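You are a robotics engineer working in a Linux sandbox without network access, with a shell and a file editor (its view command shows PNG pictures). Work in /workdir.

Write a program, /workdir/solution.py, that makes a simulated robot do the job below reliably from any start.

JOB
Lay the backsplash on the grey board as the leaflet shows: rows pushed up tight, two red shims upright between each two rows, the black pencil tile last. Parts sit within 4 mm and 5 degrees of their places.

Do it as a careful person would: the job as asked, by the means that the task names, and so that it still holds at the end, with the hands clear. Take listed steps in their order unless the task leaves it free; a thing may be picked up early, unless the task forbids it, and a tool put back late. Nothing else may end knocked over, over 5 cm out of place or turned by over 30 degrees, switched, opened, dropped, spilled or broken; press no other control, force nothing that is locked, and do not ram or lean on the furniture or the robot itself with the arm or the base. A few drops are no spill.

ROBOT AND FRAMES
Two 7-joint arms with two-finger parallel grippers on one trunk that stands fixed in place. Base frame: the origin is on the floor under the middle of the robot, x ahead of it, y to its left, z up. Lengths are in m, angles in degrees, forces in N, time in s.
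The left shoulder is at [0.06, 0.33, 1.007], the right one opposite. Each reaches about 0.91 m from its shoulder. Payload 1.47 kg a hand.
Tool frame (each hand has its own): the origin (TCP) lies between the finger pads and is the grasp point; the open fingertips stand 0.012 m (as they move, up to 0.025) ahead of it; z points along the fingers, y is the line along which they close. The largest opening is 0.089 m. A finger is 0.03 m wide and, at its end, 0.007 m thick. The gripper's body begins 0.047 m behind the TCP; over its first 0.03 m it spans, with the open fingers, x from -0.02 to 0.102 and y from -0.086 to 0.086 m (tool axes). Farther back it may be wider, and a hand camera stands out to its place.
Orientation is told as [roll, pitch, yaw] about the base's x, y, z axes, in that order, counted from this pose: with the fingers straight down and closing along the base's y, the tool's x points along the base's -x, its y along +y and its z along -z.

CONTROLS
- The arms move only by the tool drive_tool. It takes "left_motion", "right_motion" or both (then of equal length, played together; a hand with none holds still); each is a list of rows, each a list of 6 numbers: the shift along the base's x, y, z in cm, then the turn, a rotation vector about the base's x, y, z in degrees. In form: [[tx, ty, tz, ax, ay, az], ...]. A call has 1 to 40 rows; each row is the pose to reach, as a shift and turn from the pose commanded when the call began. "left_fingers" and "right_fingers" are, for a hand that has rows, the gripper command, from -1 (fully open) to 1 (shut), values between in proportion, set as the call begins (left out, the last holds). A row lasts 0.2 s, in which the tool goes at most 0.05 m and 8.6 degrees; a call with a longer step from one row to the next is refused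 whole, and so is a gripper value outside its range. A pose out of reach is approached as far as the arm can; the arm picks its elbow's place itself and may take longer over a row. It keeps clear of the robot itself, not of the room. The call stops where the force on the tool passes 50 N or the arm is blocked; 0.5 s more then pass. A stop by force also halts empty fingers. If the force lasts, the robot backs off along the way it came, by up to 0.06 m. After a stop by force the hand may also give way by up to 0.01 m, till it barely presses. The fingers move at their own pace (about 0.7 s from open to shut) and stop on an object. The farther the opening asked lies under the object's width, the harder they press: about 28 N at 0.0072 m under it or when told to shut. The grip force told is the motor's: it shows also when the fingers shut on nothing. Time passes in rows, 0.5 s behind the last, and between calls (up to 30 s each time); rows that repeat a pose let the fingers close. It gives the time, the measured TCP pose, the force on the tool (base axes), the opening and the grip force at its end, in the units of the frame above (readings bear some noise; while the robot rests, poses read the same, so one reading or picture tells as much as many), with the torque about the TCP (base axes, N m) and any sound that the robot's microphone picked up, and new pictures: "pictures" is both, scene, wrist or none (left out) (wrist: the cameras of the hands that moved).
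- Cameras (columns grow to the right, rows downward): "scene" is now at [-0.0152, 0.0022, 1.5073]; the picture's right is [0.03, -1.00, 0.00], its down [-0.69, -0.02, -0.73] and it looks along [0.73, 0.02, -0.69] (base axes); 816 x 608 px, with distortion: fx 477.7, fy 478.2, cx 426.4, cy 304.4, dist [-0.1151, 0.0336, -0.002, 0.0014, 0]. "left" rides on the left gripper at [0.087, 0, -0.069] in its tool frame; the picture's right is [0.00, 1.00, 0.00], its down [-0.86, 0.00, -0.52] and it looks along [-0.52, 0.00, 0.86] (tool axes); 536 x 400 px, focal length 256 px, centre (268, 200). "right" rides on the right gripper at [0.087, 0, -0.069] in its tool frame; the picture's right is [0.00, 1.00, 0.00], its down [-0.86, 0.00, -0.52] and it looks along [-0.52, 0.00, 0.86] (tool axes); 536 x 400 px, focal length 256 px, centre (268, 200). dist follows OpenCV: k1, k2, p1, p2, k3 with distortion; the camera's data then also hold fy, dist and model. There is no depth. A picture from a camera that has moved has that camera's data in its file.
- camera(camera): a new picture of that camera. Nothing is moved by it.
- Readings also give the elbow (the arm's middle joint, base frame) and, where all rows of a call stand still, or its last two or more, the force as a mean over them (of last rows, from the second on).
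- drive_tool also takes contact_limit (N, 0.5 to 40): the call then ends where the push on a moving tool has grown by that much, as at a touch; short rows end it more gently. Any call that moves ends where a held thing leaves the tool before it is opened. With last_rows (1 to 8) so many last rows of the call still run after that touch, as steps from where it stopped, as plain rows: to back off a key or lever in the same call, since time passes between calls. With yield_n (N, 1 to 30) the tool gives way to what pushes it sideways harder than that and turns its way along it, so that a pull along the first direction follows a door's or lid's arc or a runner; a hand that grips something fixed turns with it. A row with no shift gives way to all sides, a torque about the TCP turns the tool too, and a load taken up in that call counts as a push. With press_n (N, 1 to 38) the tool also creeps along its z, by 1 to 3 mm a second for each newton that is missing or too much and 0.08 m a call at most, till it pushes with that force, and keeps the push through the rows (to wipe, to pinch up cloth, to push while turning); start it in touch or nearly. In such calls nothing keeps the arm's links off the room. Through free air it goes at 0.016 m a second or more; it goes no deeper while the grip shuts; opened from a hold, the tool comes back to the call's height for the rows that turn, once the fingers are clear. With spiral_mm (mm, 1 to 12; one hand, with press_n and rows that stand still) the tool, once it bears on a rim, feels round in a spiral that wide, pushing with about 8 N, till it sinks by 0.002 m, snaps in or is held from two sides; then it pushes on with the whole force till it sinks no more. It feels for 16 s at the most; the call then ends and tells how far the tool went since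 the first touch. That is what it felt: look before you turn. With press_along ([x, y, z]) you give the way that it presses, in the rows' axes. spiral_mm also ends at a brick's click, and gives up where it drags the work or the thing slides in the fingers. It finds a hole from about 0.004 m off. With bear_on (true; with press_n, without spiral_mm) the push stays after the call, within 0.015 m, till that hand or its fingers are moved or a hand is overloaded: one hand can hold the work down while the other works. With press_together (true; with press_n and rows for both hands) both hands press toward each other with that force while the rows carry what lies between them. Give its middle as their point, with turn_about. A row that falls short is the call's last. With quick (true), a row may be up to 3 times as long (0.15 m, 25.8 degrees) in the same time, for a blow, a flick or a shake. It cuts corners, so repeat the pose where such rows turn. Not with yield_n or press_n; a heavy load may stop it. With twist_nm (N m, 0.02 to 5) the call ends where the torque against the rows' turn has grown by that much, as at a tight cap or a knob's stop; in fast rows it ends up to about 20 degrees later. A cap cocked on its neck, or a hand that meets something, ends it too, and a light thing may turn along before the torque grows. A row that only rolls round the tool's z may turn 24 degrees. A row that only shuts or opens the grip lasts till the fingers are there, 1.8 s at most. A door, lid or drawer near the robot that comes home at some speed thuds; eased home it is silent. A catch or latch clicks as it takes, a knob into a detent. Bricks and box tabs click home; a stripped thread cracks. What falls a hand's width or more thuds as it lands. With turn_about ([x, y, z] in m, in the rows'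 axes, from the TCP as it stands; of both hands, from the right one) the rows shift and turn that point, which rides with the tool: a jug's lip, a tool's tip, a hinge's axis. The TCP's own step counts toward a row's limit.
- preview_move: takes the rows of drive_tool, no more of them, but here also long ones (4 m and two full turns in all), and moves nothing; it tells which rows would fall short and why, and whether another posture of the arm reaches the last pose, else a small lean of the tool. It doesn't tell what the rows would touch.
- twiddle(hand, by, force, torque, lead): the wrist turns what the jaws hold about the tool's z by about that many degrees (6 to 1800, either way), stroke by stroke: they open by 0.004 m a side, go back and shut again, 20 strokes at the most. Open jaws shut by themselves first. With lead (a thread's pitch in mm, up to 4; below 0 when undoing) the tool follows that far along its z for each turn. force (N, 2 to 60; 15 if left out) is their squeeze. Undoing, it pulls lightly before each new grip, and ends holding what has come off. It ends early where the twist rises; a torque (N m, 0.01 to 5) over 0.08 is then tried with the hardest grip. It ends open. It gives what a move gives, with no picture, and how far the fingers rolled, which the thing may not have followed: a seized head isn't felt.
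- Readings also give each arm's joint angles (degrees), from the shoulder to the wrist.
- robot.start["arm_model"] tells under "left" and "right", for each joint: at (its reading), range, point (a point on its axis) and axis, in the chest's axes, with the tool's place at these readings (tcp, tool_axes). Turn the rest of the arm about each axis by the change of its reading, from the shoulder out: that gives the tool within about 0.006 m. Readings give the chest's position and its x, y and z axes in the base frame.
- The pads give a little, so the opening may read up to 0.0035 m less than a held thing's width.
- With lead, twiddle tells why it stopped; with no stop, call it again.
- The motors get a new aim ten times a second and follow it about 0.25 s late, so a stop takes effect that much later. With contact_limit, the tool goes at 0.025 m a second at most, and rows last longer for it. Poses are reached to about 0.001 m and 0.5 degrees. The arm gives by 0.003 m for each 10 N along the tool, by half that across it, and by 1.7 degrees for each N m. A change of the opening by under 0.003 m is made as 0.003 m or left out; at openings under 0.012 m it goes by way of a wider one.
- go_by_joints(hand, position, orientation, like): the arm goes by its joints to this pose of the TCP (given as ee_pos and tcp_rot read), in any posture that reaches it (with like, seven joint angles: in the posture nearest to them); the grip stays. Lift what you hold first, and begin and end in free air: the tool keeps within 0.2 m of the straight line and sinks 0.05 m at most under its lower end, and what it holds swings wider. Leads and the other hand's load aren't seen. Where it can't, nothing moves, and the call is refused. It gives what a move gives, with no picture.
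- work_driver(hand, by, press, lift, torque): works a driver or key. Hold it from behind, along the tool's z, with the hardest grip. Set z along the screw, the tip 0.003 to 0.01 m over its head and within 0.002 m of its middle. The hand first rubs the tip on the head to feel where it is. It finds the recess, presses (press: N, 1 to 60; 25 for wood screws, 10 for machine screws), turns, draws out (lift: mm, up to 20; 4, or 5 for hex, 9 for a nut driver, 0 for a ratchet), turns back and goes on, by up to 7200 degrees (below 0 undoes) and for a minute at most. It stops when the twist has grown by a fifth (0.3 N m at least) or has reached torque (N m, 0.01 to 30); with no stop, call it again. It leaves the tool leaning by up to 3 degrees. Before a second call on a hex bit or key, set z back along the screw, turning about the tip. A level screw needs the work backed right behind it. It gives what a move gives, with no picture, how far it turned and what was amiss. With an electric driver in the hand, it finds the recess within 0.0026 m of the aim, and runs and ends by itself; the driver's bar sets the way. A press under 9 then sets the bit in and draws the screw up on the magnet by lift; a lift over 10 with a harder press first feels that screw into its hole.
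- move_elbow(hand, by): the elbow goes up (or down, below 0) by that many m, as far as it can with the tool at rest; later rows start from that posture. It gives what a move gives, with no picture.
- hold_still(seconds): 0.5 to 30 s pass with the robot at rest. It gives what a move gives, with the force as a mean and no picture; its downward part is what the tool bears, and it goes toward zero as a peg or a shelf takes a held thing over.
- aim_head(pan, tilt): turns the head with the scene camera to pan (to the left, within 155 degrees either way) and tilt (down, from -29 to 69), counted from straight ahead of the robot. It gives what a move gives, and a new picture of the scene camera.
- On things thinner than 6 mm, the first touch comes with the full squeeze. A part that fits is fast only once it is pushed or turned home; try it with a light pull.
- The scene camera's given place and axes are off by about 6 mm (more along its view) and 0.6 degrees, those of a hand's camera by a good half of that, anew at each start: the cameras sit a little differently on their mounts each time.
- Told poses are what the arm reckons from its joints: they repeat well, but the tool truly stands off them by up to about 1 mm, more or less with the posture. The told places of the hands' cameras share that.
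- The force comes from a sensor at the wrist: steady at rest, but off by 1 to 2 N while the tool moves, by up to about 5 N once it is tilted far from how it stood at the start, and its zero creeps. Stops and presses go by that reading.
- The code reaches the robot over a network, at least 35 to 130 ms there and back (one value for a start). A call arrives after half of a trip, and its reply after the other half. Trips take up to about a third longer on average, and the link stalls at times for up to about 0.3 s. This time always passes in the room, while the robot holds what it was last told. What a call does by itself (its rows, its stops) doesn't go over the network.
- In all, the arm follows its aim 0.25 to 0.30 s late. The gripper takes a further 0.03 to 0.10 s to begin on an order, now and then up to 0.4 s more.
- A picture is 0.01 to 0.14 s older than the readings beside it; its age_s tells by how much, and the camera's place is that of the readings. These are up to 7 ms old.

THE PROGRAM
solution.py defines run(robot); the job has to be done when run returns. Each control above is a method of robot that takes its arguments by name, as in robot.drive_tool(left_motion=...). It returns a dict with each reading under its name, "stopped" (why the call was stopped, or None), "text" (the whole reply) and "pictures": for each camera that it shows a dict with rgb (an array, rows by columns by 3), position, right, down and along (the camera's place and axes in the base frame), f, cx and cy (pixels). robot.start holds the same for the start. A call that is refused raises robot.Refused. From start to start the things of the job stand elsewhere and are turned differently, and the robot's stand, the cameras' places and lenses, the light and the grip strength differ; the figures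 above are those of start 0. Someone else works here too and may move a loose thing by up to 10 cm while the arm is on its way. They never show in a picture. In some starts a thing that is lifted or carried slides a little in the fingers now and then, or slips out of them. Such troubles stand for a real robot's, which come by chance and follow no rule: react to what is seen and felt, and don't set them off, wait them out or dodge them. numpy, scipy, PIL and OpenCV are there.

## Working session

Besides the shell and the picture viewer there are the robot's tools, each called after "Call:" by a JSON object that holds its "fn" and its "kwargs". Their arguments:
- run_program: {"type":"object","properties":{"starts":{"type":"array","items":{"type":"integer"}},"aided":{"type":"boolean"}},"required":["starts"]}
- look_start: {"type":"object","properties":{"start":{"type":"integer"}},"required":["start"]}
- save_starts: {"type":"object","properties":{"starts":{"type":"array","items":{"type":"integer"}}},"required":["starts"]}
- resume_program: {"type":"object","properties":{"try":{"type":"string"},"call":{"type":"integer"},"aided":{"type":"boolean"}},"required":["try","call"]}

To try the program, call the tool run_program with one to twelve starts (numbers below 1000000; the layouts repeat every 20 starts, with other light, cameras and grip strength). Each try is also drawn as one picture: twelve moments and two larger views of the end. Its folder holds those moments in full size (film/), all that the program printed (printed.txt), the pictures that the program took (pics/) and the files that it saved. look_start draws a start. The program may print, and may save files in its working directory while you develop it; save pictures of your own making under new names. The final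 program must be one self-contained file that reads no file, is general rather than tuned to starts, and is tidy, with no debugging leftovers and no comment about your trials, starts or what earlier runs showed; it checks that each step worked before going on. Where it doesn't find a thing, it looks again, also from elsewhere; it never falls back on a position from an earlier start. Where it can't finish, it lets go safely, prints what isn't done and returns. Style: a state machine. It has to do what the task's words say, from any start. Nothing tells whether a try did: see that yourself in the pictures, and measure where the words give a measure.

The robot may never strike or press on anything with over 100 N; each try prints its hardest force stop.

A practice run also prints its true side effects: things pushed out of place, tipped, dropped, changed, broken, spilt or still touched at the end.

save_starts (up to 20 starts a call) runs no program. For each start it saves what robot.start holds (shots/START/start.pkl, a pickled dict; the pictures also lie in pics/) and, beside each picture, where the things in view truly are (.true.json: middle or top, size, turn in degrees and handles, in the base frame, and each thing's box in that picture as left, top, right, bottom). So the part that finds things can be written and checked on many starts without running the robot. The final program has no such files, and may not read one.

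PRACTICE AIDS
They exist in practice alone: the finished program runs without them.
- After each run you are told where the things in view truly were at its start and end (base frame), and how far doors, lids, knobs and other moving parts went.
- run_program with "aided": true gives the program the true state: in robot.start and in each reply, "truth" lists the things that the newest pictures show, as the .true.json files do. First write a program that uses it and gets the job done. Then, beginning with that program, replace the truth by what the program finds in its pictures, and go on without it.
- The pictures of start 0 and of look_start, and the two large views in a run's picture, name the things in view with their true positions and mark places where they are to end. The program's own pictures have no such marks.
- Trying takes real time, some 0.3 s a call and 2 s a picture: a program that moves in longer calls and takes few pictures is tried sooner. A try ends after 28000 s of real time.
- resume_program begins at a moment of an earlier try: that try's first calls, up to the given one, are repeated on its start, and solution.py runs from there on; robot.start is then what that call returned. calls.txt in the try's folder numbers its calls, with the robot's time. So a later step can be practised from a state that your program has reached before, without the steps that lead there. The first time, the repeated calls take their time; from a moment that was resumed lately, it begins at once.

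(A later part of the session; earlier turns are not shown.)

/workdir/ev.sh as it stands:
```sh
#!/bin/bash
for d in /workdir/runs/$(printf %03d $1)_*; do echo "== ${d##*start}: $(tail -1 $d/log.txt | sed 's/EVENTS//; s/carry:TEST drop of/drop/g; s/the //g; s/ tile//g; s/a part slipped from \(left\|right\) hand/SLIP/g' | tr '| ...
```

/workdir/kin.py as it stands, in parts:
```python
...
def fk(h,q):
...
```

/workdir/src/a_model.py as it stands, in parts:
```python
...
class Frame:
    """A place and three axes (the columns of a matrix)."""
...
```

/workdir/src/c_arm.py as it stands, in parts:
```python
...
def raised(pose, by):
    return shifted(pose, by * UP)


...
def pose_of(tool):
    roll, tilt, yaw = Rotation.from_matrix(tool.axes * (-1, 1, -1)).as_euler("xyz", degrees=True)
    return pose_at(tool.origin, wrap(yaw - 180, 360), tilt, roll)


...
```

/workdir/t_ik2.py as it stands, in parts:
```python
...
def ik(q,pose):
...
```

Call:
{"fn": "run_program", "kwargs": {"starts": [1,8,18,22], "aided": true}}

```text
start 1: the program ran to its end; ended at 1823 s after 731 calls; force stops 0; side effects: none; picture: runs/022_start1/film.png
truly, at the start (base frame, m): white tile middle [0.34, 0.329, 0.745], turned -8.0 degrees; green tile middle [0.321, -0.181, 0.745], turned 0.0 degrees; blue half tile middle [0.417, -0.204, 0.745], turned -88.0 degrees; green half tile middle [0.46, 0.49, 0.745], turned -2.0 degrees; white tile middle [0.483, 0.413, 0.745], turned -2.0 degrees; white tile middle [0.36, 0.538, 0.745], turned 19.0 degrees; tile shim middle [0.615, 0.462, 0.764], turned -90.0 degrees; tile shim middle [0.615, -0.118, 0.764], turned -90.0 degrees; blue tile middle [0.516, -0.289, 0.745], turned 11.0 degrees; white tile middle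 [0.323, 0.41, 0.745], turned 6.0 degrees; green half tile middle [0.512, -0.203, 0.745], turned 159.0 degrees; tile shim middle [0.615, 0.4, 0.764], turned -90.0 degrees; tile shim middle [0.615, -0.18, 0.764], turned -90.0 degrees; white half tile middle [0.546, 0.509, 0.745], turned 4.0 degrees; blue tile middle [0.332, -0.292, 0.745], turned 11.0 degrees; white tile middle [0.496, 0.321, 0.745], turned 14.0 degrees
truly, at the end (base frame, m): white tile middle [0.345, 0.192, 0.756], turned -90.0 degrees; green tile middle [0.345, 0.083, 0.756], turned 90.0 degrees; blue half tile middle [0.345, 0.0, 0.756], turned 0.0 degrees; green half tile middle [0.399, 0.22, 0.756], turned -90.0 degrees; white tile middle [0.399, 0.137, 0.756], turned -90.0 degrees; white tile middle [0.508, 0.028, 0.756], turned -90.0 degrees; tile shim middle [0.481, 0.22, 0.771], turned -90.0 degrees; tile shim middle [0.372, 0.0, 0.771], turned 90.0 degrees; blue tile middle [0.453, 0.193, 0.756], turned 90.0 degrees; white tile middle [0.453, 0.082, 0.756], turned -90.0 degrees; green half tile middle [0.453, 0.0, 0.756], turned -90.0 degrees; tile shim middle [0.426, 0.22, 0.771], turned -90.0 degrees; tile shim middle [0.426, 0.001, 0.771], turned -90.0 degrees; white half tile middle [0.508, 0.219, 0.756], turned 180.0 degrees; blue tile middle [0.507, 0.138, 0.756], turned 90.0 degrees; white tile middle [0.399, 0.027, 0.756], turned -90.0 degrees
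The backsplash is laid.
calls 731 t 1823.1 setbacks 13

start 8: the program ran to its end; ended at 2070 s after 833 calls; force stops 0; side effects: none; picture: runs/022_start8/film.png
truly, at the start (base frame, m): white tile middle [0.356, 0.266, 0.745], turned 4.0 degrees; green tile middle [0.358, -0.247, 0.745], turned 5.0 degrees; blue half tile middle [0.46, -0.24, 0.745], turned 0.0 degrees; green half tile middle [0.465, 0.449, 0.745], turned 21.0 degrees; white tile middle [0.481, 0.353, 0.745], turned -1.0 degrees; white tile middle [0.348, 0.483, 0.745], turned -9.0 degrees; tile shim middle [0.615, 0.412, 0.764], turned -90.0 degrees; tile shim middle [0.615, -0.168, 0.764], turned -90.0 degrees; blue tile middle [0.515, -0.321, 0.745], turned 17.0 degrees; white tile middle [0.337, 0.363, 0.745], turned 15.0 degrees; green half tile middle [0.55, -0.236, 0.745], turned 1.0 degrees; tile shim middle [0.615, 0.35, 0.764], turned -90.0 degrees; tile shim middle [0.615, -0.23, 0.764], turned -90.0 degrees; white half tile middle [0.547, 0.459, 0.745], turned -11.0 degrees; blue tile middle [0.353, -0.341, 0.745], turned -30.0 degrees; white tile middle [0.515, 0.258, 0.745], turned 0.0 degrees
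truly, at the end (base frame, m): white tile middle [0.508, -0.021, 0.756], turned -90.0 degrees; green tile middle [0.345, 0.034, 0.756], turned 90.0 degrees; blue half tile middle [0.345, -0.05, 0.756], turned 90.0 degrees; green half tile middle [0.399, 0.17, 0.756], turned -90.0 degrees; white tile middle [0.345, 0.142, 0.756], turned -90.0 degrees; white tile middle [0.398, 0.086, 0.756], turned -90.0 degrees; tile shim middle [0.481, 0.171, 0.771], turned -90.0 degrees; tile shim middle [0.372, -0.05, 0.771], turned -90.0 degrees; blue tile middle [0.453, 0.143, 0.756], turned 90.0 degrees; white tile middle [0.399, -0.023, 0.756], turned -90.0 degrees; green half tile middle [0.453, -0.05, 0.756], turned 0.0 degrees; tile shim middle [0.426, 0.169, 0.771], turned -90.0 degrees; tile shim middle [0.426, -0.051, 0.771], turned 90.0 degrees; white half tile middle [0.508, 0.168, 0.756], turned -90.0 degrees; blue tile middle [0.507, 0.087, 0.756], turned 90.0 degrees; white tile middle [0.452, 0.031, 0.756], turned -90.0 degrees
The backsplash is laid.
calls 833 t 2069.7 setbacks 14

start 18: the program ran to its end; ended at 1871 s after 734 calls; force stops 0; side effects: none; picture: runs/022_start18/film.png
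truly, at the start (base frame, m): white tile middle [0.328, 0.273, 0.745], turned -12.0 degrees; green tile middle [0.356, -0.233, 0.745], turned -20.0 degrees; blue half tile middle [0.461, -0.22, 0.745], turned 2.0 degrees; green half tile middle [0.462, 0.438, 0.745], turned -5.0 degrees; white tile middle [0.499, 0.358, 0.745], turned 15.0 degrees; white tile middle [0.36, 0.457, 0.745], turned 4.0 degrees; tile shim middle [0.615, 0.412, 0.764], turned -90.0 degrees; tile shim middle [0.615, -0.168, 0.764], turned -90.0 degrees; blue tile middle [0.478, -0.355, 0.745], turned 13.0 degrees; white tile middle [0.328, 0.355, 0.745], turned 4.0 degrees; green half tile middle [0.549, -0.221, 0.745], turned 3.0 degrees; tile shim middle [0.615, 0.35, 0.764], turned -90.0 degrees; tile shim middle [0.615, -0.23, 0.764], turned -90.0 degrees; white half tile middle [0.555, 0.48, 0.745], turned 21.0 degrees; blue tile middle [0.342, -0.357, 0.745], turned 19.0 degrees; white tile middle [0.497, 0.246, 0.745], turned 8.0 degrees
truly, at the end (base frame, m): white tile middle [0.345, 0.142, 0.756], turned -90.0 degrees; green tile middle [0.345, 0.033, 0.756], turned 90.0 degrees; blue half tile middle [0.345, -0.05, 0.756], turned 90.0 degrees; green half tile middle [0.399, 0.169, 0.756], turned -90.0 degrees; white tile middle [0.398, 0.088, 0.756], turned -90.0 degrees; white tile middle [0.453, 0.032, 0.756], turned -90.0 degrees; tile shim middle [0.481, 0.17, 0.771], turned -90.0 degrees; tile shim middle [0.372, -0.05, 0.771], turned -90.0 degrees; blue tile middle [0.453, 0.142, 0.756], turned 90.0 degrees; white tile middle [0.399, -0.023, 0.756], turned -90.0 degrees; green half tile middle [0.453, -0.05, 0.756], turned -180.0 degrees; tile shim middle [0.426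, 0.17, 0.771], turned 90.0 degrees; tile shim middle [0.426, -0.051, 0.771], turned -90.0 degrees; white half tile middle [0.508, 0.17, 0.756], turned -90.0 degrees; blue tile middle [0.507, 0.089, 0.756], turned 90.0 degrees; white tile middle [0.508, -0.022, 0.756], turned -90.0 degrees
The backsplash is laid.
calls 734 t 1871.1 setbacks 14

start 22: the program ran to its end; ended at 2643 s after 1071 calls; force stops 0; side effects: none; picture: runs/022_start22/film.png
truly, at the start (base frame, m): white tile middle [0.361, 0.232, 0.745], turned 10.0 degrees; green tile middle [0.35, -0.29, 0.745], turned -2.0 degrees; blue half tile middle [0.47, -0.304, 0.745], turned -7.0 degrees; green half tile middle [0.468, 0.391, 0.745], turned -16.0 degrees; white tile middle [0.509, 0.312, 0.745], turned 4.0 degrees; white tile middle [0.349, 0.418, 0.745], turned 14.0 degrees; tile shim middle [0.615, 0.362, 0.764], turned -90.0 degrees; tile shim middle [0.615, -0.218, 0.764], turned -90.0 degrees; blue tile middle [0.514, -0.406, 0.745], turned -14.0 degrees; white tile middle [0.37, 0.313, 0.745], turned -8.0 degrees; green half tile middle [0.55, -0.31, 0.745], turned 12.0 degrees; tile shim middle [0.615, 0.3, 0.764], turned -90.0 degrees; tile shim middle [0.615, -0.28, 0.764], turned -90.0 degrees; white half tile middle [0.555, 0.384, 0.745], turned -8.0 degrees; blue tile middle [0.379, -0.408, 0.745], turned -32.0 degrees; white tile middle [0.533, 0.198, 0.745], turned 0.0 degrees
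truly, at the end (base frame, m): white tile middle [0.345, 0.092, 0.756], turned -90.0 degrees; green tile middle [0.345, -0.016, 0.756], turned 90.0 degrees; blue half tile middle [0.345, -0.101, 0.756], turned 90.0 degrees; green half tile middle [0.399, 0.12, 0.756], turned -90.0 degrees; white tile middle [0.452, -0.018, 0.756], turned -90.0 degrees; white tile middle [0.398, 0.036, 0.756], turned -90.0 degrees; tile shim middle [0.481, 0.12, 0.771], turned -90.0 degrees; tile shim middle [0.372, -0.1, 0.771], turned 90.0 degrees; blue tile middle [0.453, 0.093, 0.756], turned 90.0 degrees; white tile middle [0.399, -0.073, 0.756], turned -90.0 degrees; green half tile middle [0.453, -0.1, 0.756], turned -180.0 degrees; tile shim middle [0.426, 0.121, 0.771], turned 90.0 degrees; tile shim middle [0.426, -0.101, 0.771], turned 90.0 degrees; white half tile middle [0.508, 0.12, 0.756], turned -90.0 degrees; blue tile middle [0.506, 0.038, 0.756], turned 90.0 degrees; white tile middle [0.508, -0.073, 0.756], turned -90.0 degrees
The backsplash is laid.
calls 1071 t 2643.0 setbacks 21
```

```bash
cd /workdir && ./ev.sh 22; python3 t_fin.py 22
```

```text
== 1:  28:PARK|35:turn_over:it found no way there; nothing moved|75:drop green|90:PARK|152:drop white|163:park:SLIP|200:drop shim|236:drop shim|252:PARK|266:STAND_UP|302:CENTRE|451:drop shim|462:park:SLIP|478:PARK|(morePARK )| 501:stand_up:it found no way there; nothing moved|527:stand_up:it found no way there; nothing moved|553:stand_up:it found no way there; nothing moved|579:stand_up:it found no way there; nothing moved|615:STAND_UP|669:CENTRE|680:drop pencil|704:SHIFT|
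== 18:  50:grip:fingers missed green|160:drop shim|172:free:left arm fell short of its aim|184:FREE|194:PARK|203:stand_up:it found no way there; nothing moved|221:PARK|235:STAND_UP|273:carry:SLIP|289:PARK|308:carry:SLIP|324:PARK|385:drop shim|392:approach:shim is not where it was|(morePARK )| 436:STAND_UP|484:FREE|491:drop white|529:carry:SLIP|565:drop shim|589:stand_up:it found no way there; nothing moved|624:STAND_UP|654:drop shim|694:drop pencil|709:PARK|
== 22:  27:PARK|31:turn_over:fingers met something beside flip me|42:PARK|49:turn_over:it found no way there; nothing moved|69:drop blue half|92:SHIFT|111:SHIFT|117:SHIFT|167:SHIFT|(moreSHIFT )| 215:drop shim|230:PARK|245:PARK|253:stand_up:it found no way there; nothing moved|(morePARK )| 279:stand_up:it found no way there; nothing moved|305:stand_up:it found no way there; nothing moved|331:stand_up:it found no way there; nothing moved|365:STAND_UP|395:drop shim|424:STAND_UP|447:CENTRE|468:drop blue|480:park:SLIP|492:park:SLIP|569:drop shim|(morestand_up:it found no way there; nothing moved )| 640:STAND_UP|670:drop shim|714:STAND_UP|771:FREE|832:carry:SLIP|846:park:SLIP|(moreSTAND_UP )| 1003:drop pencil|1039:SHIFT|
== 8:  24:drop blue half|48:SHIFT|56:drop white|71:PARK|90:SHIFT|97:carry:SLIP|112:PARK|160:SHIFT|219:drop shim|234:PARK|242:stand_up:it found no way there; nothing moved|259:PARK|273:STAND_UP|311:carry:SLIP|(morePARK )| 336:drop blue|406:carry:SLIP|419:FREE|426:FREE|451:STAND_UP|463:drop shim|493:STAND_UP|515:set_down:shim does not go into its place|521:approach:shim is not where it was|551:STAND_UP|604:SHIFT|629:carry:SLIP|708:drop shim|720:FREE|(moreSTAND_UP )| (moreSHIFT )| 794:drop pencil|809:PARK|
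022_start1 board err [ 0.5 -0.3  0. ] yaw -0.15 n 16 u -1.2 0.0 v -1.0 1.0 yaw 0.0 tilt 0.0
022_start18 board err [ 0.1  0.4 -0. ] yaw 0.29 n 16 u -1.4 0.0 v -1.0 1.5 yaw 0.0 tilt 0.0
022_start22 board err [-0.9  0.2 -0.2] yaw -0.02 n 16 u -2.2 0.0 v -1.5 1.5 yaw 0.0 tilt 0.0
022_start8 board err [-0.1 -0.5  0.3] yaw 0.02 n 16 u -1.8 0.0 v -2.0 1.5 yaw 0.0 tilt 0.0
v -0.110 tile 8 mean -0.1 sd 0.3 min -1.0 max 0.0
v -0.110 shim 8 mean -0.2 sd 0.7 min -1.0 max 1.0
v -0.083 tile 8 mean 0.0 sd 0.7 min -0.5 max 1.5
v -0.028 tile 8 mean 0.1 sd 1.0 min -1.5 max 1.5
v +0.028 tile 8 mean -0.1 sd 1.0 min -1.5 max 1.5
v +0.083 tile 8 mean -0.1 sd 0.5 min -0.5 max 0.5
v +0.110 tile 8 mean -0.5 sd 0.7 min -2.0 max 0.0
v +0.110 shim 8 mean 0.1 sd 0.6 min -1.0 max 1.0
0 end 8 u mean -0.00 sd 0.00 min -0.0 max -0.0 dist max 1.0
0 mid 4 u mean -0.00 sd 0.00 min -0.0 max -0.0 dist max 1.5
1 end 8 u mean -0.40 sd 0.00 min -0.4 max -0.4 dist max 1.1
1 mid 4 u mean -1.15 sd 0.43 min -1.4 max -0.4 dist max 2.1
1 shim 4 u mean -0.20 sd 0.00 min -0.2 max -0.2 dist max 0.2
2 end 8 u mean -0.80 sd 0.00 min -0.8 max -0.8 dist max 0.9
2 mid 4 u mean -1.30 sd 0.50 min -1.8 max -0.8 dist max 2.3
2 shim 8 u mean -0.60 sd 0.00 min -0.6 max -0.6 dist max 1.2
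3 end 8 u mean -0.20 sd 0.00 min -0.2 max -0.2 dist max 2.0
3 mid 4 u mean -1.45 sd 0.43 min -2.2 max -1.2 dist max 2.3
3 shim 4 u mean 0.00 sd 0.00 min 0.0 max 0.0 dist max 1.0
[1.3 1.5 1.5 1.5 1.5 1.9 1.9 2.  2.1 2.1 2.3 2.3]
```

View /workdir/runs/022_start22/film.png

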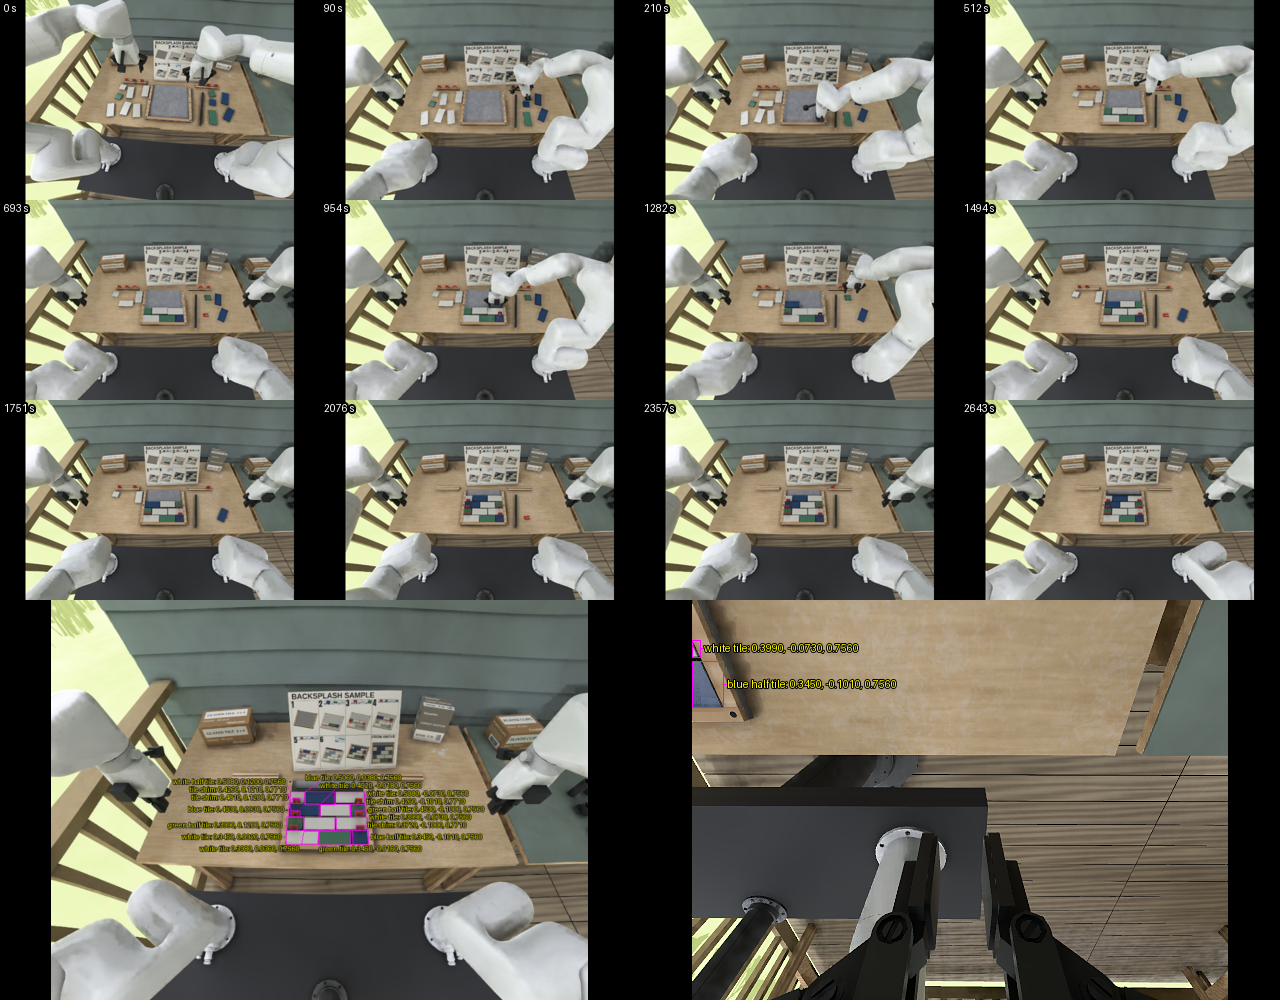

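```bash
cd /workdir && for s in 1 8 18 22; do echo == $s; grep -B3 -A3 "found no way" runs/022_start$s/log.txt | grep -v "^--\|^EVENTS\|^RECOVER" | cut -c1-190 | head -16; done; echo; grep -h -B1 " go_by " runs/022_start*/log.txt | grep -B1 "rot\[[^]]* 6[0-9]\.\| *-6[0-9]\." | cut -c1-180 | head -60
```

```text
== 1
   #32 t97.4 drive l n6 uvh[209.3 427.7  19.1] rot[  0.1 -25.1  89.9] F[ 0.1 -0.1 -0.1] w0.0619 j[-23  25   6 122 -49  36 -66] contact_limit=4.0 
   #33 t99.0 drive l n4 uvh[209.5 427.7  19.2] rot[  0.2 -25.1  89.9] F[ 0.2 -0.3  0. ] w0.0502 j[-23  25   6 122 -49  36 -67]  
   #34 t101.0 drive l n6 uvh[210.  427.3 131. ] rot[ -0.1 -25.1  89.9] F[ 0.2 -0.2 -0.6] w0.0502 j[-25  11  10 122 -37  47 -80]  
  SETBACK it found no way there; nothing moved
   #36 t109.6 drive l n40 uvh[209.7 427.8  19.3] rot[ -0.1 -25.1  89.9] F[ 0.  -0.5  0. ] w0.0502 j[-22  25   5 122 -49  35 -67] contact_limit=3.0 stopped in row 40 (left hand): TOUCH
   #37 t111.3 drive l n4 uvh[209.7 427.9  19.3] rot[ -0.1 -25.1  89.9] F[ 0.  -0.3 -0.1] w0.0547 j[-22  25   5 122 -49  35 -67]  
   #498 t1219.9 drive l n14 uvh[135.4 266.8  17.3] rot[ -0.1 -24.8  90.1] F[-0.3 -0.6  0.5] w0.0384 j[-24  14  26 140 -51  41 -45] contact_limit=4.0 stopped in row 13 (left hand): TOUCH
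   #499 t1221.5 drive l n4 uvh[135.5 266.6  18. ] rot[ -0.1 -24.8  90.1] F[-0.6 -0.8  2.5] w0.0258 j[-24  14  26 140 -51  41 -45]  
   #500 t1223.1 drive l n5 uvh[134.6 266.5 126.2] rot[ -0.1 -24.8  90.1] F[-0.3 -0.6 -0.2] w0.0258 j[-24  -5  29 139 -30  51 -65]  
  SETBACK it found no way there; nothing moved
   #502 t1231.4 drive l n40 uvh[135.  267.2  18.1] rot[ -0.1 -24.8  90.1] F[-0.5 -0.4  0. ] w0.0258 j[-23  14  25 140 -51  41 -45] contact_limit=3.0 stopped in row 38 (left hand): TOUCH
   #503 t1233.0 drive l n4 uvh[135.  267.2  18.1] rot[ -0.1 -24.8  90.1] F[-0.5 -0.3  0. ] w0.0308 j[-23  14  25 140 -51  41 -45]  
   #524 t1287.0 drive l n14 uvh[135.2 266.6  17.3] rot[ -0.1 -25.   90. ] F[-0.5 -0.4  0.1] w0.0384 j[-24  14  26 140 -52  41 -45] contact_limit=4.0 stopped in row 12 (left hand): TOUCH
   #525 t1288.8 drive l n4 uvh[135.5 266.5  18.2] rot[ -0.1 -25.   90. ] F[-0.3 -0.9  2.3] w0.0258 j[-24  14  26 140 -51  41 -45]  
   #526 t1290.4 drive l n5 uvh[134.9 266.3 126.7] rot[ -0.1 -25.   90. ] F[-0.5 -0.6 -0.2] w0.0258 j[-24  -5  29 139 -30  51 -65]  
  SETBACK it found no way there; nothing moved
== 8
   #239 t580.0 drive l n20 uvh[134.9 266.9  17.6] rot[ -0.2 -25.   90. ] F[-0.5 -0.2  1.1] w0.0380 j[ -9  14  19 139 -46  43 -42] contact_limit=4.0 stopped in row 19 (left hand): TOUCH
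   #240 t581.6 drive l n4 uvh[135.1 266.7  18.1] rot[ -0.1 -24.9  90. ] F[-0.1 -0.3  2.5] w0.0260 j[ -9  14  19 139 -46  43 -42]  
   #241 t583.2 drive l n5 uvh[135.  266.7 125.9] rot[ -0.2 -25.   90. ] F[-0.9  0.1 -0.3] w0.0260 j[ -9  -3  21 137 -29  54 -59]  
  SETBACK it found no way there; nothing moved
   #243 t591.5 drive l n40 uvh[135.2 266.9  18.2] rot[ -0.2 -25.   90. ] F[ 0.  -0.2 -0.1] w0.0260 j[ -8  14  18 139 -45  43 -42] contact_limit=3.0 stopped in row 38 (left hand): TOUCH
   #244 t593.1 drive l n4 uvh[135.2 266.9  18.2] rot[ -0.2 -25.   90. ] F[-0.3  0.  -0.2] w0.0308 j[ -8  14  18 139 -45  43 -42]  
CHOOSE [pencil tile of row 5 at +0 mm]
FINISH [pencil tile of row 5 at +0 mm]
   #833 t2069.7 drive l n15 uvh[-19.9 360.7 268. ] rot[   0.     0.2 -179.6] F[-0.5 -0.7 -0.1] w0.0000 j[ 27 -56 -32 144 -26  88  10]  
== 18
   #200 t516.0 drive l n14 uvh[134.9 266.8  17.6] rot[  0.1 -25.1  90.2] F[0.1 0.  0.6] w0.0379 j[-32  18  42 138 -53  48 -37] contact_limit=4.0 stopped in row 13 (left hand): TOUCH
   #201 t517.6 drive l n4 uvh[135.  266.9  18.3] rot[  0.  -25.1  90.2] F[1.  0.3 2.5] w0.0259 j[-32  17  42 138 -53  48 -37]  
   #202 t519.5 drive l n5 uvh[134.9 266.5 126.1] rot[  0.1 -25.1  90.2] F[ 0.4  0.2 -0.3] w0.0259 j[-35  -4  47 138 -27  54 -60]  
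  SETBACK it found no way there; nothing moved
   #204 t527.8 drive l n40 uvh[134.8 267.7  18.2] rot[  0.1 -25.1  90.1] F[0.2 0.4 0.6] w0.0259 j[-30  17  40 138 -52  48 -38] contact_limit=3.0 stopped in row 38 (left hand): TOUCH
   #205 t529.4 drive l n4 uvh[134.7 266.7  18.3] rot[  0.1 -25.1  90.1] F[0.2 0.6 0. ] w0.0307 j[-30  17  40 138 -52  48 -38]  
   #586 t1480.5 drive l n14 uvh[135.2 267.2  17.5] rot[  0.  -24.9  90.4] F[0.9 0.7 0.5] w0.0384 j[ -7  14  17 139 -45  42 -43] contact_limit=4.0 stopped in row 12 (left hand): TOUCH
   #587 t1482.4 drive l n4 uvh[135.2 266.9  18.5] rot[ -0.1 -24.9  90.4] F[1.4 0.8 3. ] w0.0259 j[ -7  13  17 139 -45  42 -43]  
   #588 t1484.1 drive l n5 uvh[135.  266.6 126. ] rot[  0.  -24.9  90.4] F[1.4 0.4 0. ] w0.0259 j[ -8  -3  20 137 -29  55 -59]  
  SETBACK it found no way there; nothing moved
   #590 t1492.5 drive l n40 uvh[135.3 267.1  18.2] rot[  0.  -24.9  90.4] F[0.9 0.3 1. ] w0.0259 j[ -7  13  17 139 -45  42 -43] contact_limit=3.0 stopped in row 38 (left hand): TOUCH
   #591 t1494.1 drive l n4 uvh[135.3 267.1  18.2] rot[  0.  -24.9  90.4] F[1.1 0.4 0.5] w0.0307 j[ -7  13  17 139 -45  42 -43]  
CHOOSE [pencil tile of row 5 at +0 mm]
FINISH [pencil tile of row 5 at +0 mm]
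   #734 t1871.1 drive l n15 uvh[-18.8 359.5 269.2] rot[   0.     0.1 -179.5] F[0.5 0.  0.4] w0.0000 j[ 10 -50 -21 145 -16  83  -2]  
== 22
   #46 t131.1 drive l n6 uvh[149.9 235.6  18.7] rot[  0.1 -25.1  90. ] F[-0.3 -0.3 -0.4] w0.0624 j[ -3  20  25 130 -42  51 -36] contact_limit=4.0 
   #47 t132.8 drive l n4 uvh[149.9 235.5  19. ] rot[  0.1 -25.   90. ] F[-0.2 -0.4 -0.4] w0.0499 j[ -3  20  25 130 -42  51 -36]  
   #48 t134.9 drive l n7 uvh[150.  235.  186.4] rot[  0.1 -24.9  90. ] F[-0.2 -0.7 -1.6] w0.0499 j[ -5  -1  28 124 -24  69 -56]  
  SETBACK it found no way there; nothing moved
   #50 t143.6 drive l n40 uvh[150.1 235.6  66.5] rot[  0.1 -25.   90. ] F[-0.3 -0.6 -1.2] w0.0499 j[ -4  13  26 130 -36  55 -42] contact_limit=3.0 
   #51 t147.7 drive l n26 uvh[149.9 234.7  19. ] rot[  0.1 -25.   89.9] F[-0.2 -0.2 -0.4] w0.0499 j[ -5  20  27 130 -43  51 -36] contact_limit=3.0 stopped in row 18 (left hand): TOUCH
   #250 t603.9 drive r n26 uvh[  59.6 -281.8   17.8] rot[ -0.1 -24.9 -90. ] F[-0.2  0.5  0.3] w0.0384 j[-41  11  62 148 -48  48 -29] contact_limit=4.0 stopped in row 23 (right hand): TOUCH
   #251 t605.5 drive r n4 uvh[  60.1 -281.4   18.3] rot[  0.  -24.9 -90.1] F[0.5 0.5 2.7] w0.0260 j[-41  11  62 148 -47  47 -29]  
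   #252 t607.2 drive r n5 uvh[  59.9 -281.8  126.4] rot[ -0.2 -24.9 -89.8] F[ 0.   0.6 -0.1] w0.0260 j[-32 -23  55 148  -6  55 -67]  
  SETBACK it found no way there; nothing moved
   #254 t615.5 drive r n40 uvh[  60.  -281.7   18.4] rot[ -0.2 -24.8 -89.7] F[-0.5  0.5  0.7] w0.0260 j[-44  12  65 148 -49  48 -29] contact_limit=3.0 stopped in row 38 (right hand): TOUCH
   #255 t617.1 drive r n4 uvh[  60.  -281.7   18.4] rot[ -0.2 -24.8 -89.7] F[-0.2  0.6  0. ] w0.0307 j[-44  12  65 148 -49  48 -29]  
   #276 t672.9 drive r n26 uvh[  60.2 -282.2   17.6] rot[  0.2 -24.9 -90.2] F[-0.7  0.3  0.5] w0.0379 j[-84 -15 109 152 -16  35 -53] contact_limit=4.0 stopped in row 23 (right hand): TOUCH
   #277 t674.5 drive r n4 uvh[  60.3 -281.7   18.3] rot[  0.1 -24.9 -90.2] F[-1.1  0.6  3. ] w0.0260 j[-84 -15 108 152 -16  35 -53]  
   #278 t676.2 drive r n5 uvh[  59.8 -281.5  126.1] rot[ -0.1 -25.1 -90. ] F[-0.6  0.   0.4] w0.0260 j[-33 -24  57 148  -5  54 -67]  
  SETBACK it found no way there; nothing moved

   #259 t642.1 drive r n5 uvh[ 105.2 -267.   126.9] rot[  0.3 -24.5 -90.7] F[0.9 0.6 0.2] w0.0258 j[ 18   5  18 126 -23  66 -40]  
   #260 t645.3 go_by r n0 uvh[ 268.3 -227.3  126. ] rot[  0.2  65.7 179.9] F[0.6 0.4 0.5] w0.0258 j[ 44  32  -4 135  44 -55  -8]  
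--
   #265 t655.0 drive r n3 uvh[ 268.2 -227.8  138.7] rot[  0.1  65.7 179.9] F[0.7 0.3 0.4] w0.0460 j[ 44  30  -4 135  46 -53 -10]  
--
   #604 t1492.6 drive l n5 uvh[134.6 266.8 126.8] rot[  0.  -25.1  89.9] F[-0.4 -0.3 -0.3] w0.0258 j[-22  -5  26 139 -30  51 -65]  
   #605 t1496.5 go_by l n0 uvh[268.1 227.6 126.8] rot[   0.5   64.8 -179.8] F[-0.2 -0.6 -0.1] w0.0258 j[ 12  26 -15 151  -5 -61   8]  
--
   #614 t1514.6 drive l n3 uvh[267.4 226.9 138.9] rot[   0.5   64.7 -179.8] F[-0.2 -0.5 -0.2] w0.0460 j[ 12  23 -14 152  -5 -59   7]  
--
   #228 t588.8 drive l n5 uvh[134.6 266.3 125.3] rot[  0.1 -25.   90.1] F[ 0.4  0.2 -0.8] w0.0259 j[-47  -6  59 138 -25  53 -62]  
   #229 t592.9 go_by l n0 uvh[268.6 227.7 125.8] rot[   0.4   65.1 -179.3] F[ 0.8  0.1 -0.4] w0.0259 j[ 20  26 -12 151   7 -61   5]  
--
   #234 t603.0 drive l n3 uvh[268.7 227.2 138.6] rot[   0.4   65.1 -179.4] F[ 1.   0.1 -0.4] w0.0461 j[ 19  23 -11 151   8 -58   4]  
--
   #429 t1079.2 drive l n5 uvh[134.6 266.8 126.3] rot[  0.  -25.   90.4] F[ 0.4  0.5 -0.1] w0.0259 j[-50  -6  62 138 -24  53 -63]  
   #430 t1083.4 go_by l n0 uvh[269.4 227.2 126.1] rot[ -0.5  64.9 179.9] F[ 0.4  0.4 -0.3] w0.0259 j[ 19  26 -11 150   8 -60   4]  
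--
   #435 t1093.3 drive l n3 uvh[269.2 227.  139.3] rot[ -0.5  64.9 179.9] F[ 0.3  0.3 -0.5] w0.0461 j[ 19  23 -10 151   8 -58   3]  
--
   #613 t1551.3 drive l n5 uvh[135.  267.1 126.4] rot[  0.1 -25.   90.4] F[ 0.7  0.4 -0.1] w0.0259 j[-55  -7  66 138 -23  53 -64]  
   #614 t1555.7 go_by l n0 uvh[268.8 227.1 126.5] rot[ -0.5  64.9 179.9] F[ 1.   0.5 -0.1] w0.0259 j[ 19  26 -10 151   8 -60   4]  
--
   #623 t1573.4 drive l n3 uvh[268.9 227.  139.2] rot[ -0.4  64.9 180. ] F[ 1.   0.4 -0.6] w0.0461 j[ 18  23 -10 151   8 -58   3]  
--
   #356 t884.7 drive r n5 uvh[  59.5 -281.8  126.5] rot[ -0.1 -25.2 -89.9] F[-1.1  0.   0.4] w0.0260 j[-34 -24  57 148  -5  55 -67]  
   #357 t888.9 go_by r n0 uvh[ 268.  -227.5  126.6] rot[ -0.6  64.7 179.3] F[-2.4 -1.   0.5] w0.0260 j[ 14  27  10 146  26 -60  -8]  
--
   #364 t902.2 drive r n3 uvh[ 268.2 -227.5  139. ] rot[   0.6   64.7 -179.6] F[-2.6 -0.9  0.3] w0.0460 j[ 17  24   7 147  27 -58  -8]  
--
   #417 t1037.9 drive l n5 uvh[ 74.6 266.7 126.4] rot[  0.1 -24.6  90.1] F[-0.2 -0.3 -0.5] w0.0260 j[-30 -17  51 146 -12  54 -63]  
   #418 t1041.9 go_by l n0 uvh[268.6 227.2 127.5] rot[   0.4   65.1 -179.8] F[-0.2 -0.2  0.1] w0.0260 j[ 13  27   6 148  21 -61  -5]  
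--
   #423 t1051.7 drive l n3 uvh[267.9 227.1 139.5] rot[   0.2   65.3 -180. ] F[-0.3  0.1  0.6] w0.0460 j[ 14  24   6 148  22 -59  -6]  
--
   #631 t1546.4 drive r n5 uvh[  60.  -281.7  125.6] rot[ -0.1 -25.  -90.2] F[-1.5  0.5  0.6] w0.0260 j[-34 -24  57 148  -4  54 -68]  
   #632 t1550.6 go_by r n0 uvh[ 268.1 -227.6  126.2] rot[ -0.3  65.1 179.8] F[-3.4 -0.4  0.3] w0.0260 j[ 16  27   8 146  26 -60  -6]  
--
   #639 t1564.0 drive r n3 uvh[ 267.5 -227.5  139.6] rot[ -0.3  65.  179.8] F[-3.4 -0.3  0. ] w0.0460 j[ 17  24   7 147  26 -58  -7]  
--
   #707 t1734.0 drive l n5 uvh[135.1 266.9 126.7] rot[  0.1 -24.7  90.2] F[-0.5 -0.5  0.1] w0.0260 j[ 12   0   7 134 -28  58 -54]  
   #708 t1737.8 go_by l n0 uvh[268.4 227.9 126.5] rot[ -0.4  65.3 179.7] F[-0.2  0.5  0.6] w0.0260 j[ 18  27   2 148  21 -60  -3]  
--
   #713 t1747.4 drive l n3 uvh[267.6 227.2 139.6] rot[ -0.4  65.2 179.8] F[-0.3 -0.1  0.9] w0.0460 j[ 19  24   1 149  22 -58  -4]  
--
   #948 t2335.6 drive r n5 uvh[  59.9 -281.4  126.4] rot[  0.  -25.  -89.9] F[-0.8  0.7  0.6] w0.0260 j[-33 -24  57 148  -5  54 -67]  
   #949 t2339.8 go_by r n0 uvh[ 267.6 -227.8  126.5] rot[ -0.5  65.  179.5] F[-2.6  0.3  0.1] w0.0260 j[ 16  27   8 146  26 -60  -6]  
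--
   #956 t2353.2 drive r n3 uvh[ 267.8 -227.5  139. ] rot[ -0.4  64.9 179.6] F[-2.8 -0.1  0.4] w0.0460 j[ 17  24   7 147  27 -58  -7]  
--
   #266 t649.6 drive l n5 uvh[134.9 267.4 126.3] rot[ -0.2 -25.1  89.9] F[-0.4 -0.2  0. ] w0.0260 j[-58  -9  70 138 -21  52 -65]  
   #267 t654.0 go_by l n0 uvh[268.5 226.5 126. ] rot[   0.3   65.  -179.7] F[-0.9  1.1  0. ] w0.0260 j[ 19  26 -11 150   8 -60   5]  
--
   #272 t663.7 drive l n3 uvh[268.7 227.  138.4] rot[   0.2   65.1 -179.8] F[-1.   0.5 -0.3] w0.0460 j[ 19  23 -10 151   8 -58   4]  
--
   #444 t1098.0 drive r n5 uvh[  60.1 -267.1  126.2] rot[  0.  -24.8 -89.7] F[-0.7  0.4 -0.4] w0.0260 j[-73  20 110 138 -40  72 -30]  
   #445 t1102.1 go_by r n0 uvh[ 268.  -227.7  126.5] rot[ -0.1  65.3 179.7] F[-0.5  0.3 -0.4] w0.0260 j[ 28  29   4 141  36 -58  -8]  
--
   #450 t1111.5 drive r n3 uvh[ 267.3 -227.4  138.3] rot[ -0.2  65.3 179.7] F[-0.4  0.5 -0.6] w0.0460 j[ 29  27   4 142  37 -57  -9]  
--
```

```bash
cd /workdir && cat kin.py | head -60; cat t_ik2.py | head -40; grep -h "found no way" runs/022_start1/calls.txt runs/022_start1/printed.txt | head -3; sed -n 30,38p runs/022_start1/calls.txt | cut -c1-300
```

```text
import numpy as np,pickle
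from scipy.spatial.transform import Rotation as Rot
np.set_printoptions(precision=4,suppress=True,linewidth=160)
s=pickle.load(open('shots/0/start.pkl','rb'))
def fk(h,q):
    m=s['arm_model'][h]; R=np.eye(3);t=np.zeros(3); P=[];A=[]
    for p,a,q0,qi in zip(m['point'],m['axis'],m['at'],q):
        p=np.array(p);a=np.array(a)/np.linalg.norm(a)
        P.append(R@p+t);A.append(R@a)
        Ri=Rot.from_rotvec(a*np.radians(qi-q0)).as_matrix()
        t=t+R@(p-Ri@p);R=R@Ri
    c=np.array(s['chest position'])
    return R@np.array(m['tcp'])+t+c, R@np.array(m['tool_axes']).T, np.array(P)+c,np.array(A)
if __name__=='__main__':
    for h in ('left','right'):
        p,R,P,A=fk(h,[0]*7); print(h,p,'\n',R,'\n',P,'\n',A)
    for j4 in (0,10,20,30,40,50,60):
        p,R,P,A=fk('right',[0,0,0,j4,0,0,0]); print(j4,np.linalg.norm(P[5]-P[1]))
from rp import *
import kin
m=kin.s['arm_model']['left']; rng=np.array(m['range'])
def ik(q,pose):
    T=frame_of(pose)
    for it in range(40):
        p,R,P,A=kin.fk('left',q)
        e=np.append(T.origin-p,Rotation.from_matrix(T.axes@R.T).as_rotvec())
        if np.linalg.norm(e)<1e-4: break
        J=np.vstack([np.cross(A,p-P).T,A.T])
        d=np.degrees(J.T@np.linalg.solve(J@J.T+1e-4*np.eye(6),e)); d*=min(1,30/abs(d).max())
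        q=np.clip(q+d,rng[:,0]+4,rng[:,1]-4)
    return q,np.linalg.norm(e),P
if __name__=='__main__':
  for q in ([-4,65,47,124,31,-83,-39],[-87,71,75,137,16,-2,-102],[-13,37,27,104,-49,58,-47]): print(kin.fk('left',q)[2][[2,3,4,6]].round(2).tolist())
  for heading in (-45,-20,0,20,45):
    for x,y in ((0.42,0.15),(0.42,0.33),(0.42,0.5),(0.52,0.15),(0.52,0.33),(0.52,0.5),(0.67,0.33)):
        out=[]
        for q0 in ([-4,65,47,124,31,-83,-39],[20,50,0,140,0,-70,0],[-30,20,-20,140,-150,80,120],[30,20,20,140,150,80,-120]):
            q,e,P=ik(np.array(q0,float),pose_at((x,y,0.79),heading,65))
            out.append('%s el%s'%(q.round().astype(int),P[3].round(2)) if e<1e-3 else '-')
        print(heading,x,y,*out)
30 94.4 s drive_tool
31 95.6 s drive_tool
32 97.4 s drive_tool
33 99.0 s drive_tool
34 101.0 s drive_tool
35 109.6 s drive_tool
36 111.3 s drive_tool
37 112.7 s drive_tool
38 117.1 s drive_tool
```

```bash
cd /workdir && cat > t_sw.py <<'E'
from t_ik2 import *
# dip of the direct joint path from the pinch posture to the upright posture, for different start heights
def path(q0,q1):
    P=np.array([kin.fk('left',q0+(q1-q0)*s)[0] for s in np.linspace(0,1,41)])
    line=P[0]+(P[-1]-P[0])*np.linspace(0,1,41)[:,None]
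    d=P-P[0]; e=(P[-1]-P[0])/np.linalg.norm(P[-1]-P[0]); t=np.clip(d@e,0,np.linalg.norm(P[-1]-P[0]))
    return (min(P[0,2],P[-1,2])-P[:,2].min())*1000, np.linalg.norm(d-t[:,None]*e,axis=1).max()*1000
for q0,q1 in (([-24,-5,29,139,-30,51,-65],[12,26,-15,151,-5,-61,8]),([-33,-24,57,148,-5,54,-67],[16,27,8,146,26,-60,-6]),([-58,-9,70,138,-21,52,-65],[19,26,-11,150,8,-60,5]),([12,0,7,134,-28,58,-54],[18,27,2,148,21,-60,-3]),([18,5,18,126,-23,66,-40],[44,32,-4,135,44,-55,-8])):
    q0,q1=np.array(q0,float),np.array(q1,float)
    p,R,_,_=kin.fk('left',q0); a=pose_of(Frame(p,R))
    out=[]
    for up in (0,0.05,0.1,0.15,0.2):
        q,e,_=ik(q0,raised(a,up)); out.append('%.2f: dip %.0f off %.0f'%(up,*path(q,q1)))
    print(q0,*out,sep=' | ')
E
python3 t_sw.py
```

```text
[-24.  -5.  29. 139. -30.  51. -65.] | 0.00: dip 47 off 72 | 0.05: dip 24 off 46 | 0.10: dip 12 off 34 | 0.15: dip 5 off 38 | 0.20: dip 2 off 57
[-33. -24.  57. 148.  -5.  54. -67.] | 0.00: dip 5 off 92 | 0.05: dip 0 off 85 | 0.10: dip 0 off 84 | 0.15: dip 0 off 87 | 0.20: dip 0 off 95
[-58.  -9.  70. 138. -21.  52. -65.] | 0.00: dip 23 off 76 | 0.05: dip 7 off 56 | 0.10: dip 1 off 63 | 0.15: dip 0 off 72 | 0.20: dip 0 off 83
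[ 12.   0.   7. 134. -28.  58. -54.] | 0.00: dip 55 off 108 | 0.05: dip 33 off 98 | 0.10: dip 18 off 93 | 0.15: dip 10 off 96 | 0.20: dip 6 off 104
[ 18.   5.  18. 126. -23.  66. -40.] | 0.00: dip 56 off 149 | 0.05: dip 34 off 150 | 0.10: dip 21 off 152 | 0.15: dip 14 off 157 | 0.20: dip 10 off 167
```

```bash
cd /workdir && grep -n " 607.2 " runs/022_start22/calls.txt; grep "  board" runs/022_start22/log.txt; cp solution.py /tmp/sol_keep.py; cat > solution.py <<'E'
import numpy as np, time
def run(robot):
    s=robot.start; p=np.array(s['right_ee_pos']); print(p,s['right_joint angles'])
    home=(p.tolist(),s['right_tcp_rot'],s['right_joint angles'])
    goal=np.array([0.32+0.268,0.01-0.2275,0.751+0.126])
    for name,dz,like in (('same',0,[0,45,0,135,0,-70,0]),('same',0,[0,45,0,135,0,-70,0]),('same',0,[0,45,0,135,0,-70,0]),('same',0,[0,45,0,135,0,-70,0]),
                         ('low',-0.04,[0,45,0,135,0,-70,0]),('low',-0.04,[0,45,0,135,0,-70,0]),('low',-0.04,[0,45,0,135,0,-70,0]),('low',-0.04,[0,45,0,135,0,-70,0]),
                         ('like',0,[16,27,8,146,26,-60,-6]),('like',0,[16,27,8,146,26,-60,-6]),('like',0,[16,27,8,146,26,-60,-6]),
                         ('like2',0,[-20,30,30,146,10,-60,-6]),('like2',0,[-20,30,30,146,10,-60,-6]),('like2',0,[-20,30,30,146,10,-60,-6]),
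                         ('none',0,None),('none',0,None),('none',0,None)):
        try:
            k=dict(like=like) if like else {}
            r=robot.go_by_joints(hand='right',position=(goal+[0,0,dz]).tolist(),orientation=[0,65,180],**k)
            print(name,'ok',np.round(r['right_joint angles']),r['t'])
        except robot.Refused as e:
            print(name,'refused',e); continue
        for i in range(5):
            try:
                r=robot.go_by_joints(hand='right',position=home[0],orientation=home[1],like=home[2]); print('  back',np.round(r['right_joint angles']),r['t']); break
            except robot.Refused as e: print('  back refused',e)
        else: return
E
```

```text
251:251 607.2 s drive_tool
  board [0.3191 0.0102 0.7508] -0.017563831035426785 [array([-1.5435,  0.8048, -6.2496, -8.9991,  4.8453,  0.8209]), array([ 0.3798, -1.7314,  1.3174, -4.5442, -0.2722,  4.7503])] [ 0.6557 -2.7273 -0.2395  2.4957  7.1256 -3.515 ]
```

Call:
{"fn": "resume_program", "kwargs": {"try": "022_start22", "call": 251}}

```text
start 22: the program ran to its end; ended at 710 s after 34 calls; force stops 0; side effects: none; picture: runs/023_start22/film.png
truly, at the start (base frame, m): white tile middle [0.361, 0.232, 0.745], turned 10.0 degrees; green tile middle [0.35, -0.29, 0.745], turned -2.0 degrees; blue half tile middle [0.47, -0.304, 0.745], turned -7.0 degrees; green half tile middle [0.468, 0.391, 0.745], turned -16.0 degrees; white tile middle [0.509, 0.312, 0.745], turned 4.0 degrees; white tile middle [0.349, 0.418, 0.745], turned 14.0 degrees; tile shim middle [0.615, 0.362, 0.764], turned -90.0 degrees; tile shim middle [0.615, -0.218, 0.764], turned -90.0 degrees; blue tile middle [0.514, -0.406, 0.745], turned -14.0 degrees; white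 tile middle [0.37, 0.313, 0.745], turned -8.0 degrees; green half tile middle [0.55, -0.31, 0.745], turned 12.0 degrees; tile shim middle [0.615, 0.3, 0.764], turned -90.0 degrees; tile shim middle [0.615, -0.28, 0.764], turned -90.0 degrees; white half tile middle [0.555, 0.384, 0.745], turned -8.0 degrees; blue tile middle [0.379, -0.408, 0.745], turned -32.0 degrees; white tile middle [0.533, 0.198, 0.745], turned 0.0 degrees
truly, at the end (base frame, m): white tile middle [0.345, 0.092, 0.756], turned -90.0 degrees; green tile middle [0.345, -0.016, 0.756], turned 90.0 degrees; blue half tile middle [0.345, -0.1, 0.756], turned 90.0 degrees; green half tile middle [0.401, 0.12, 0.756], turned -90.0 degrees; white tile middle [0.469, 0.287, 0.745], turned -90.0 degrees; white tile middle [0.405, 0.034, 0.756], turned -90.0 degrees; tile shim middle [0.615, 0.362, 0.764], turned -90.0 degrees; tile shim middle [0.479, -0.16, 0.742], turned -90.0 degrees; blue tile middle [0.514, -0.406, 0.745], turned -14.0 degrees; white tile middle [0.401, -0.073, 0.756], turned -90.0 degrees; green half tile middle [0.529, -0.329, 0.745], turned 90.0 degrees; tile shim middle [0.615, 0.3, 0.764], turned -90.0 degrees; tile shim middle [0.615, -0.28, 0.764], turned -90.0 degrees; white half tile middle [0.555, 0.384, 0.745], turned -8.0 degrees; blue tile middle [0.379, -0.408, 0.745], turned -32.0 degrees; white tile middle [0.533, 0.198, 0.745], turned 0.0 degrees
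[ 0.3788 -0.2721  0.877 ] [-12.6, -16.3, 36.2, 147.9, -16.4, 55.9, -58.0]
same ok [ 14.  28.   9. 146.  26. -61.  -7.] 609.0
  back [-13. -16.  36. 148. -16.  56. -58.] 612.0
same ok [ 15.  28.   9. 146.  26. -60.  -7.] 615.1
  back [-12. -16.  36. 148. -17.  56. -58.] 618.1
same ok [ 16.  27.   8. 146.  26. -60.  -7.] 621.2
  back [-12. -16.  36. 148. -17.  56. -58.] 624.2
same ok [ 16.  28.   8. 146.  26. -60.  -7.] 627.3
  back [-12. -16.  36. 148. -16.  56. -58.] 630.3
low ok [ 15.  36.   8. 143.  23. -66.  -5.] 633.5
  back [-12. -16.  36. 148. -16.  56. -58.] 636.6
low ok [ 14.  36.   8. 143.  23. -66.  -5.] 639.8
  back [-12. -16.  35. 148. -17.  56. -58.] 642.9
low ok [ 15.  36.   8. 143.  24. -66.  -5.] 646.1
  back [-12. -16.  36. 148. -17.  56. -58.] 649.2
low ok [ 15.  36.   8. 143.  24. -66.  -5.] 652.4
  back [-12. -16.  36. 148. -17.  56. -58.] 655.6
like ok [ 16.  27.   8. 146.  26. -60.  -7.] 658.6
  back [-13. -16.  36. 148. -16.  56. -58.] 661.7
like ok [ 16.  27.   8. 146.  26. -60.  -7.] 664.7
  back [-11. -16.  34. 148. -17.  56. -58.] 667.8
like ok [ 14.  27.  10. 146.  26. -60.  -8.] 670.8
  back [-13. -17.  36. 148. -16.  56. -58.] 673.9
like2 ok [ -2.  31.  28. 145.  29. -64. -18.] 677.0
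  back [-12. -16.  35. 148. -17.  56. -58.] 680.1
like2 ok [ -2.  31.  28. 145.  28. -64. -17.] 683.2
  back [-11. -16.  34. 148. -17.  56. -57.] 686.4
like2 ok [ -3.  31.  28. 145.  29. -64. -17.] 689.5
  back [-13. -16.  36. 148. -16.  56. -58.] 692.6
none ok [ 40.  28. -18. 147.  20. -57.   7.] 695.6
  back [-13. -16.  36. 148. -16.  56. -58.] 698.5
none ok [ 39.  28. -18. 147.  20. -56.   6.] 701.5
  back [-12. -16.  36. 148. -17.  56. -58.] 704.5
none ok [ 40.  28. -18. 147.  21. -57.   7.] 707.4
  back [-12. -16.  36. 148. -16.  56. -58.] 710.4
```

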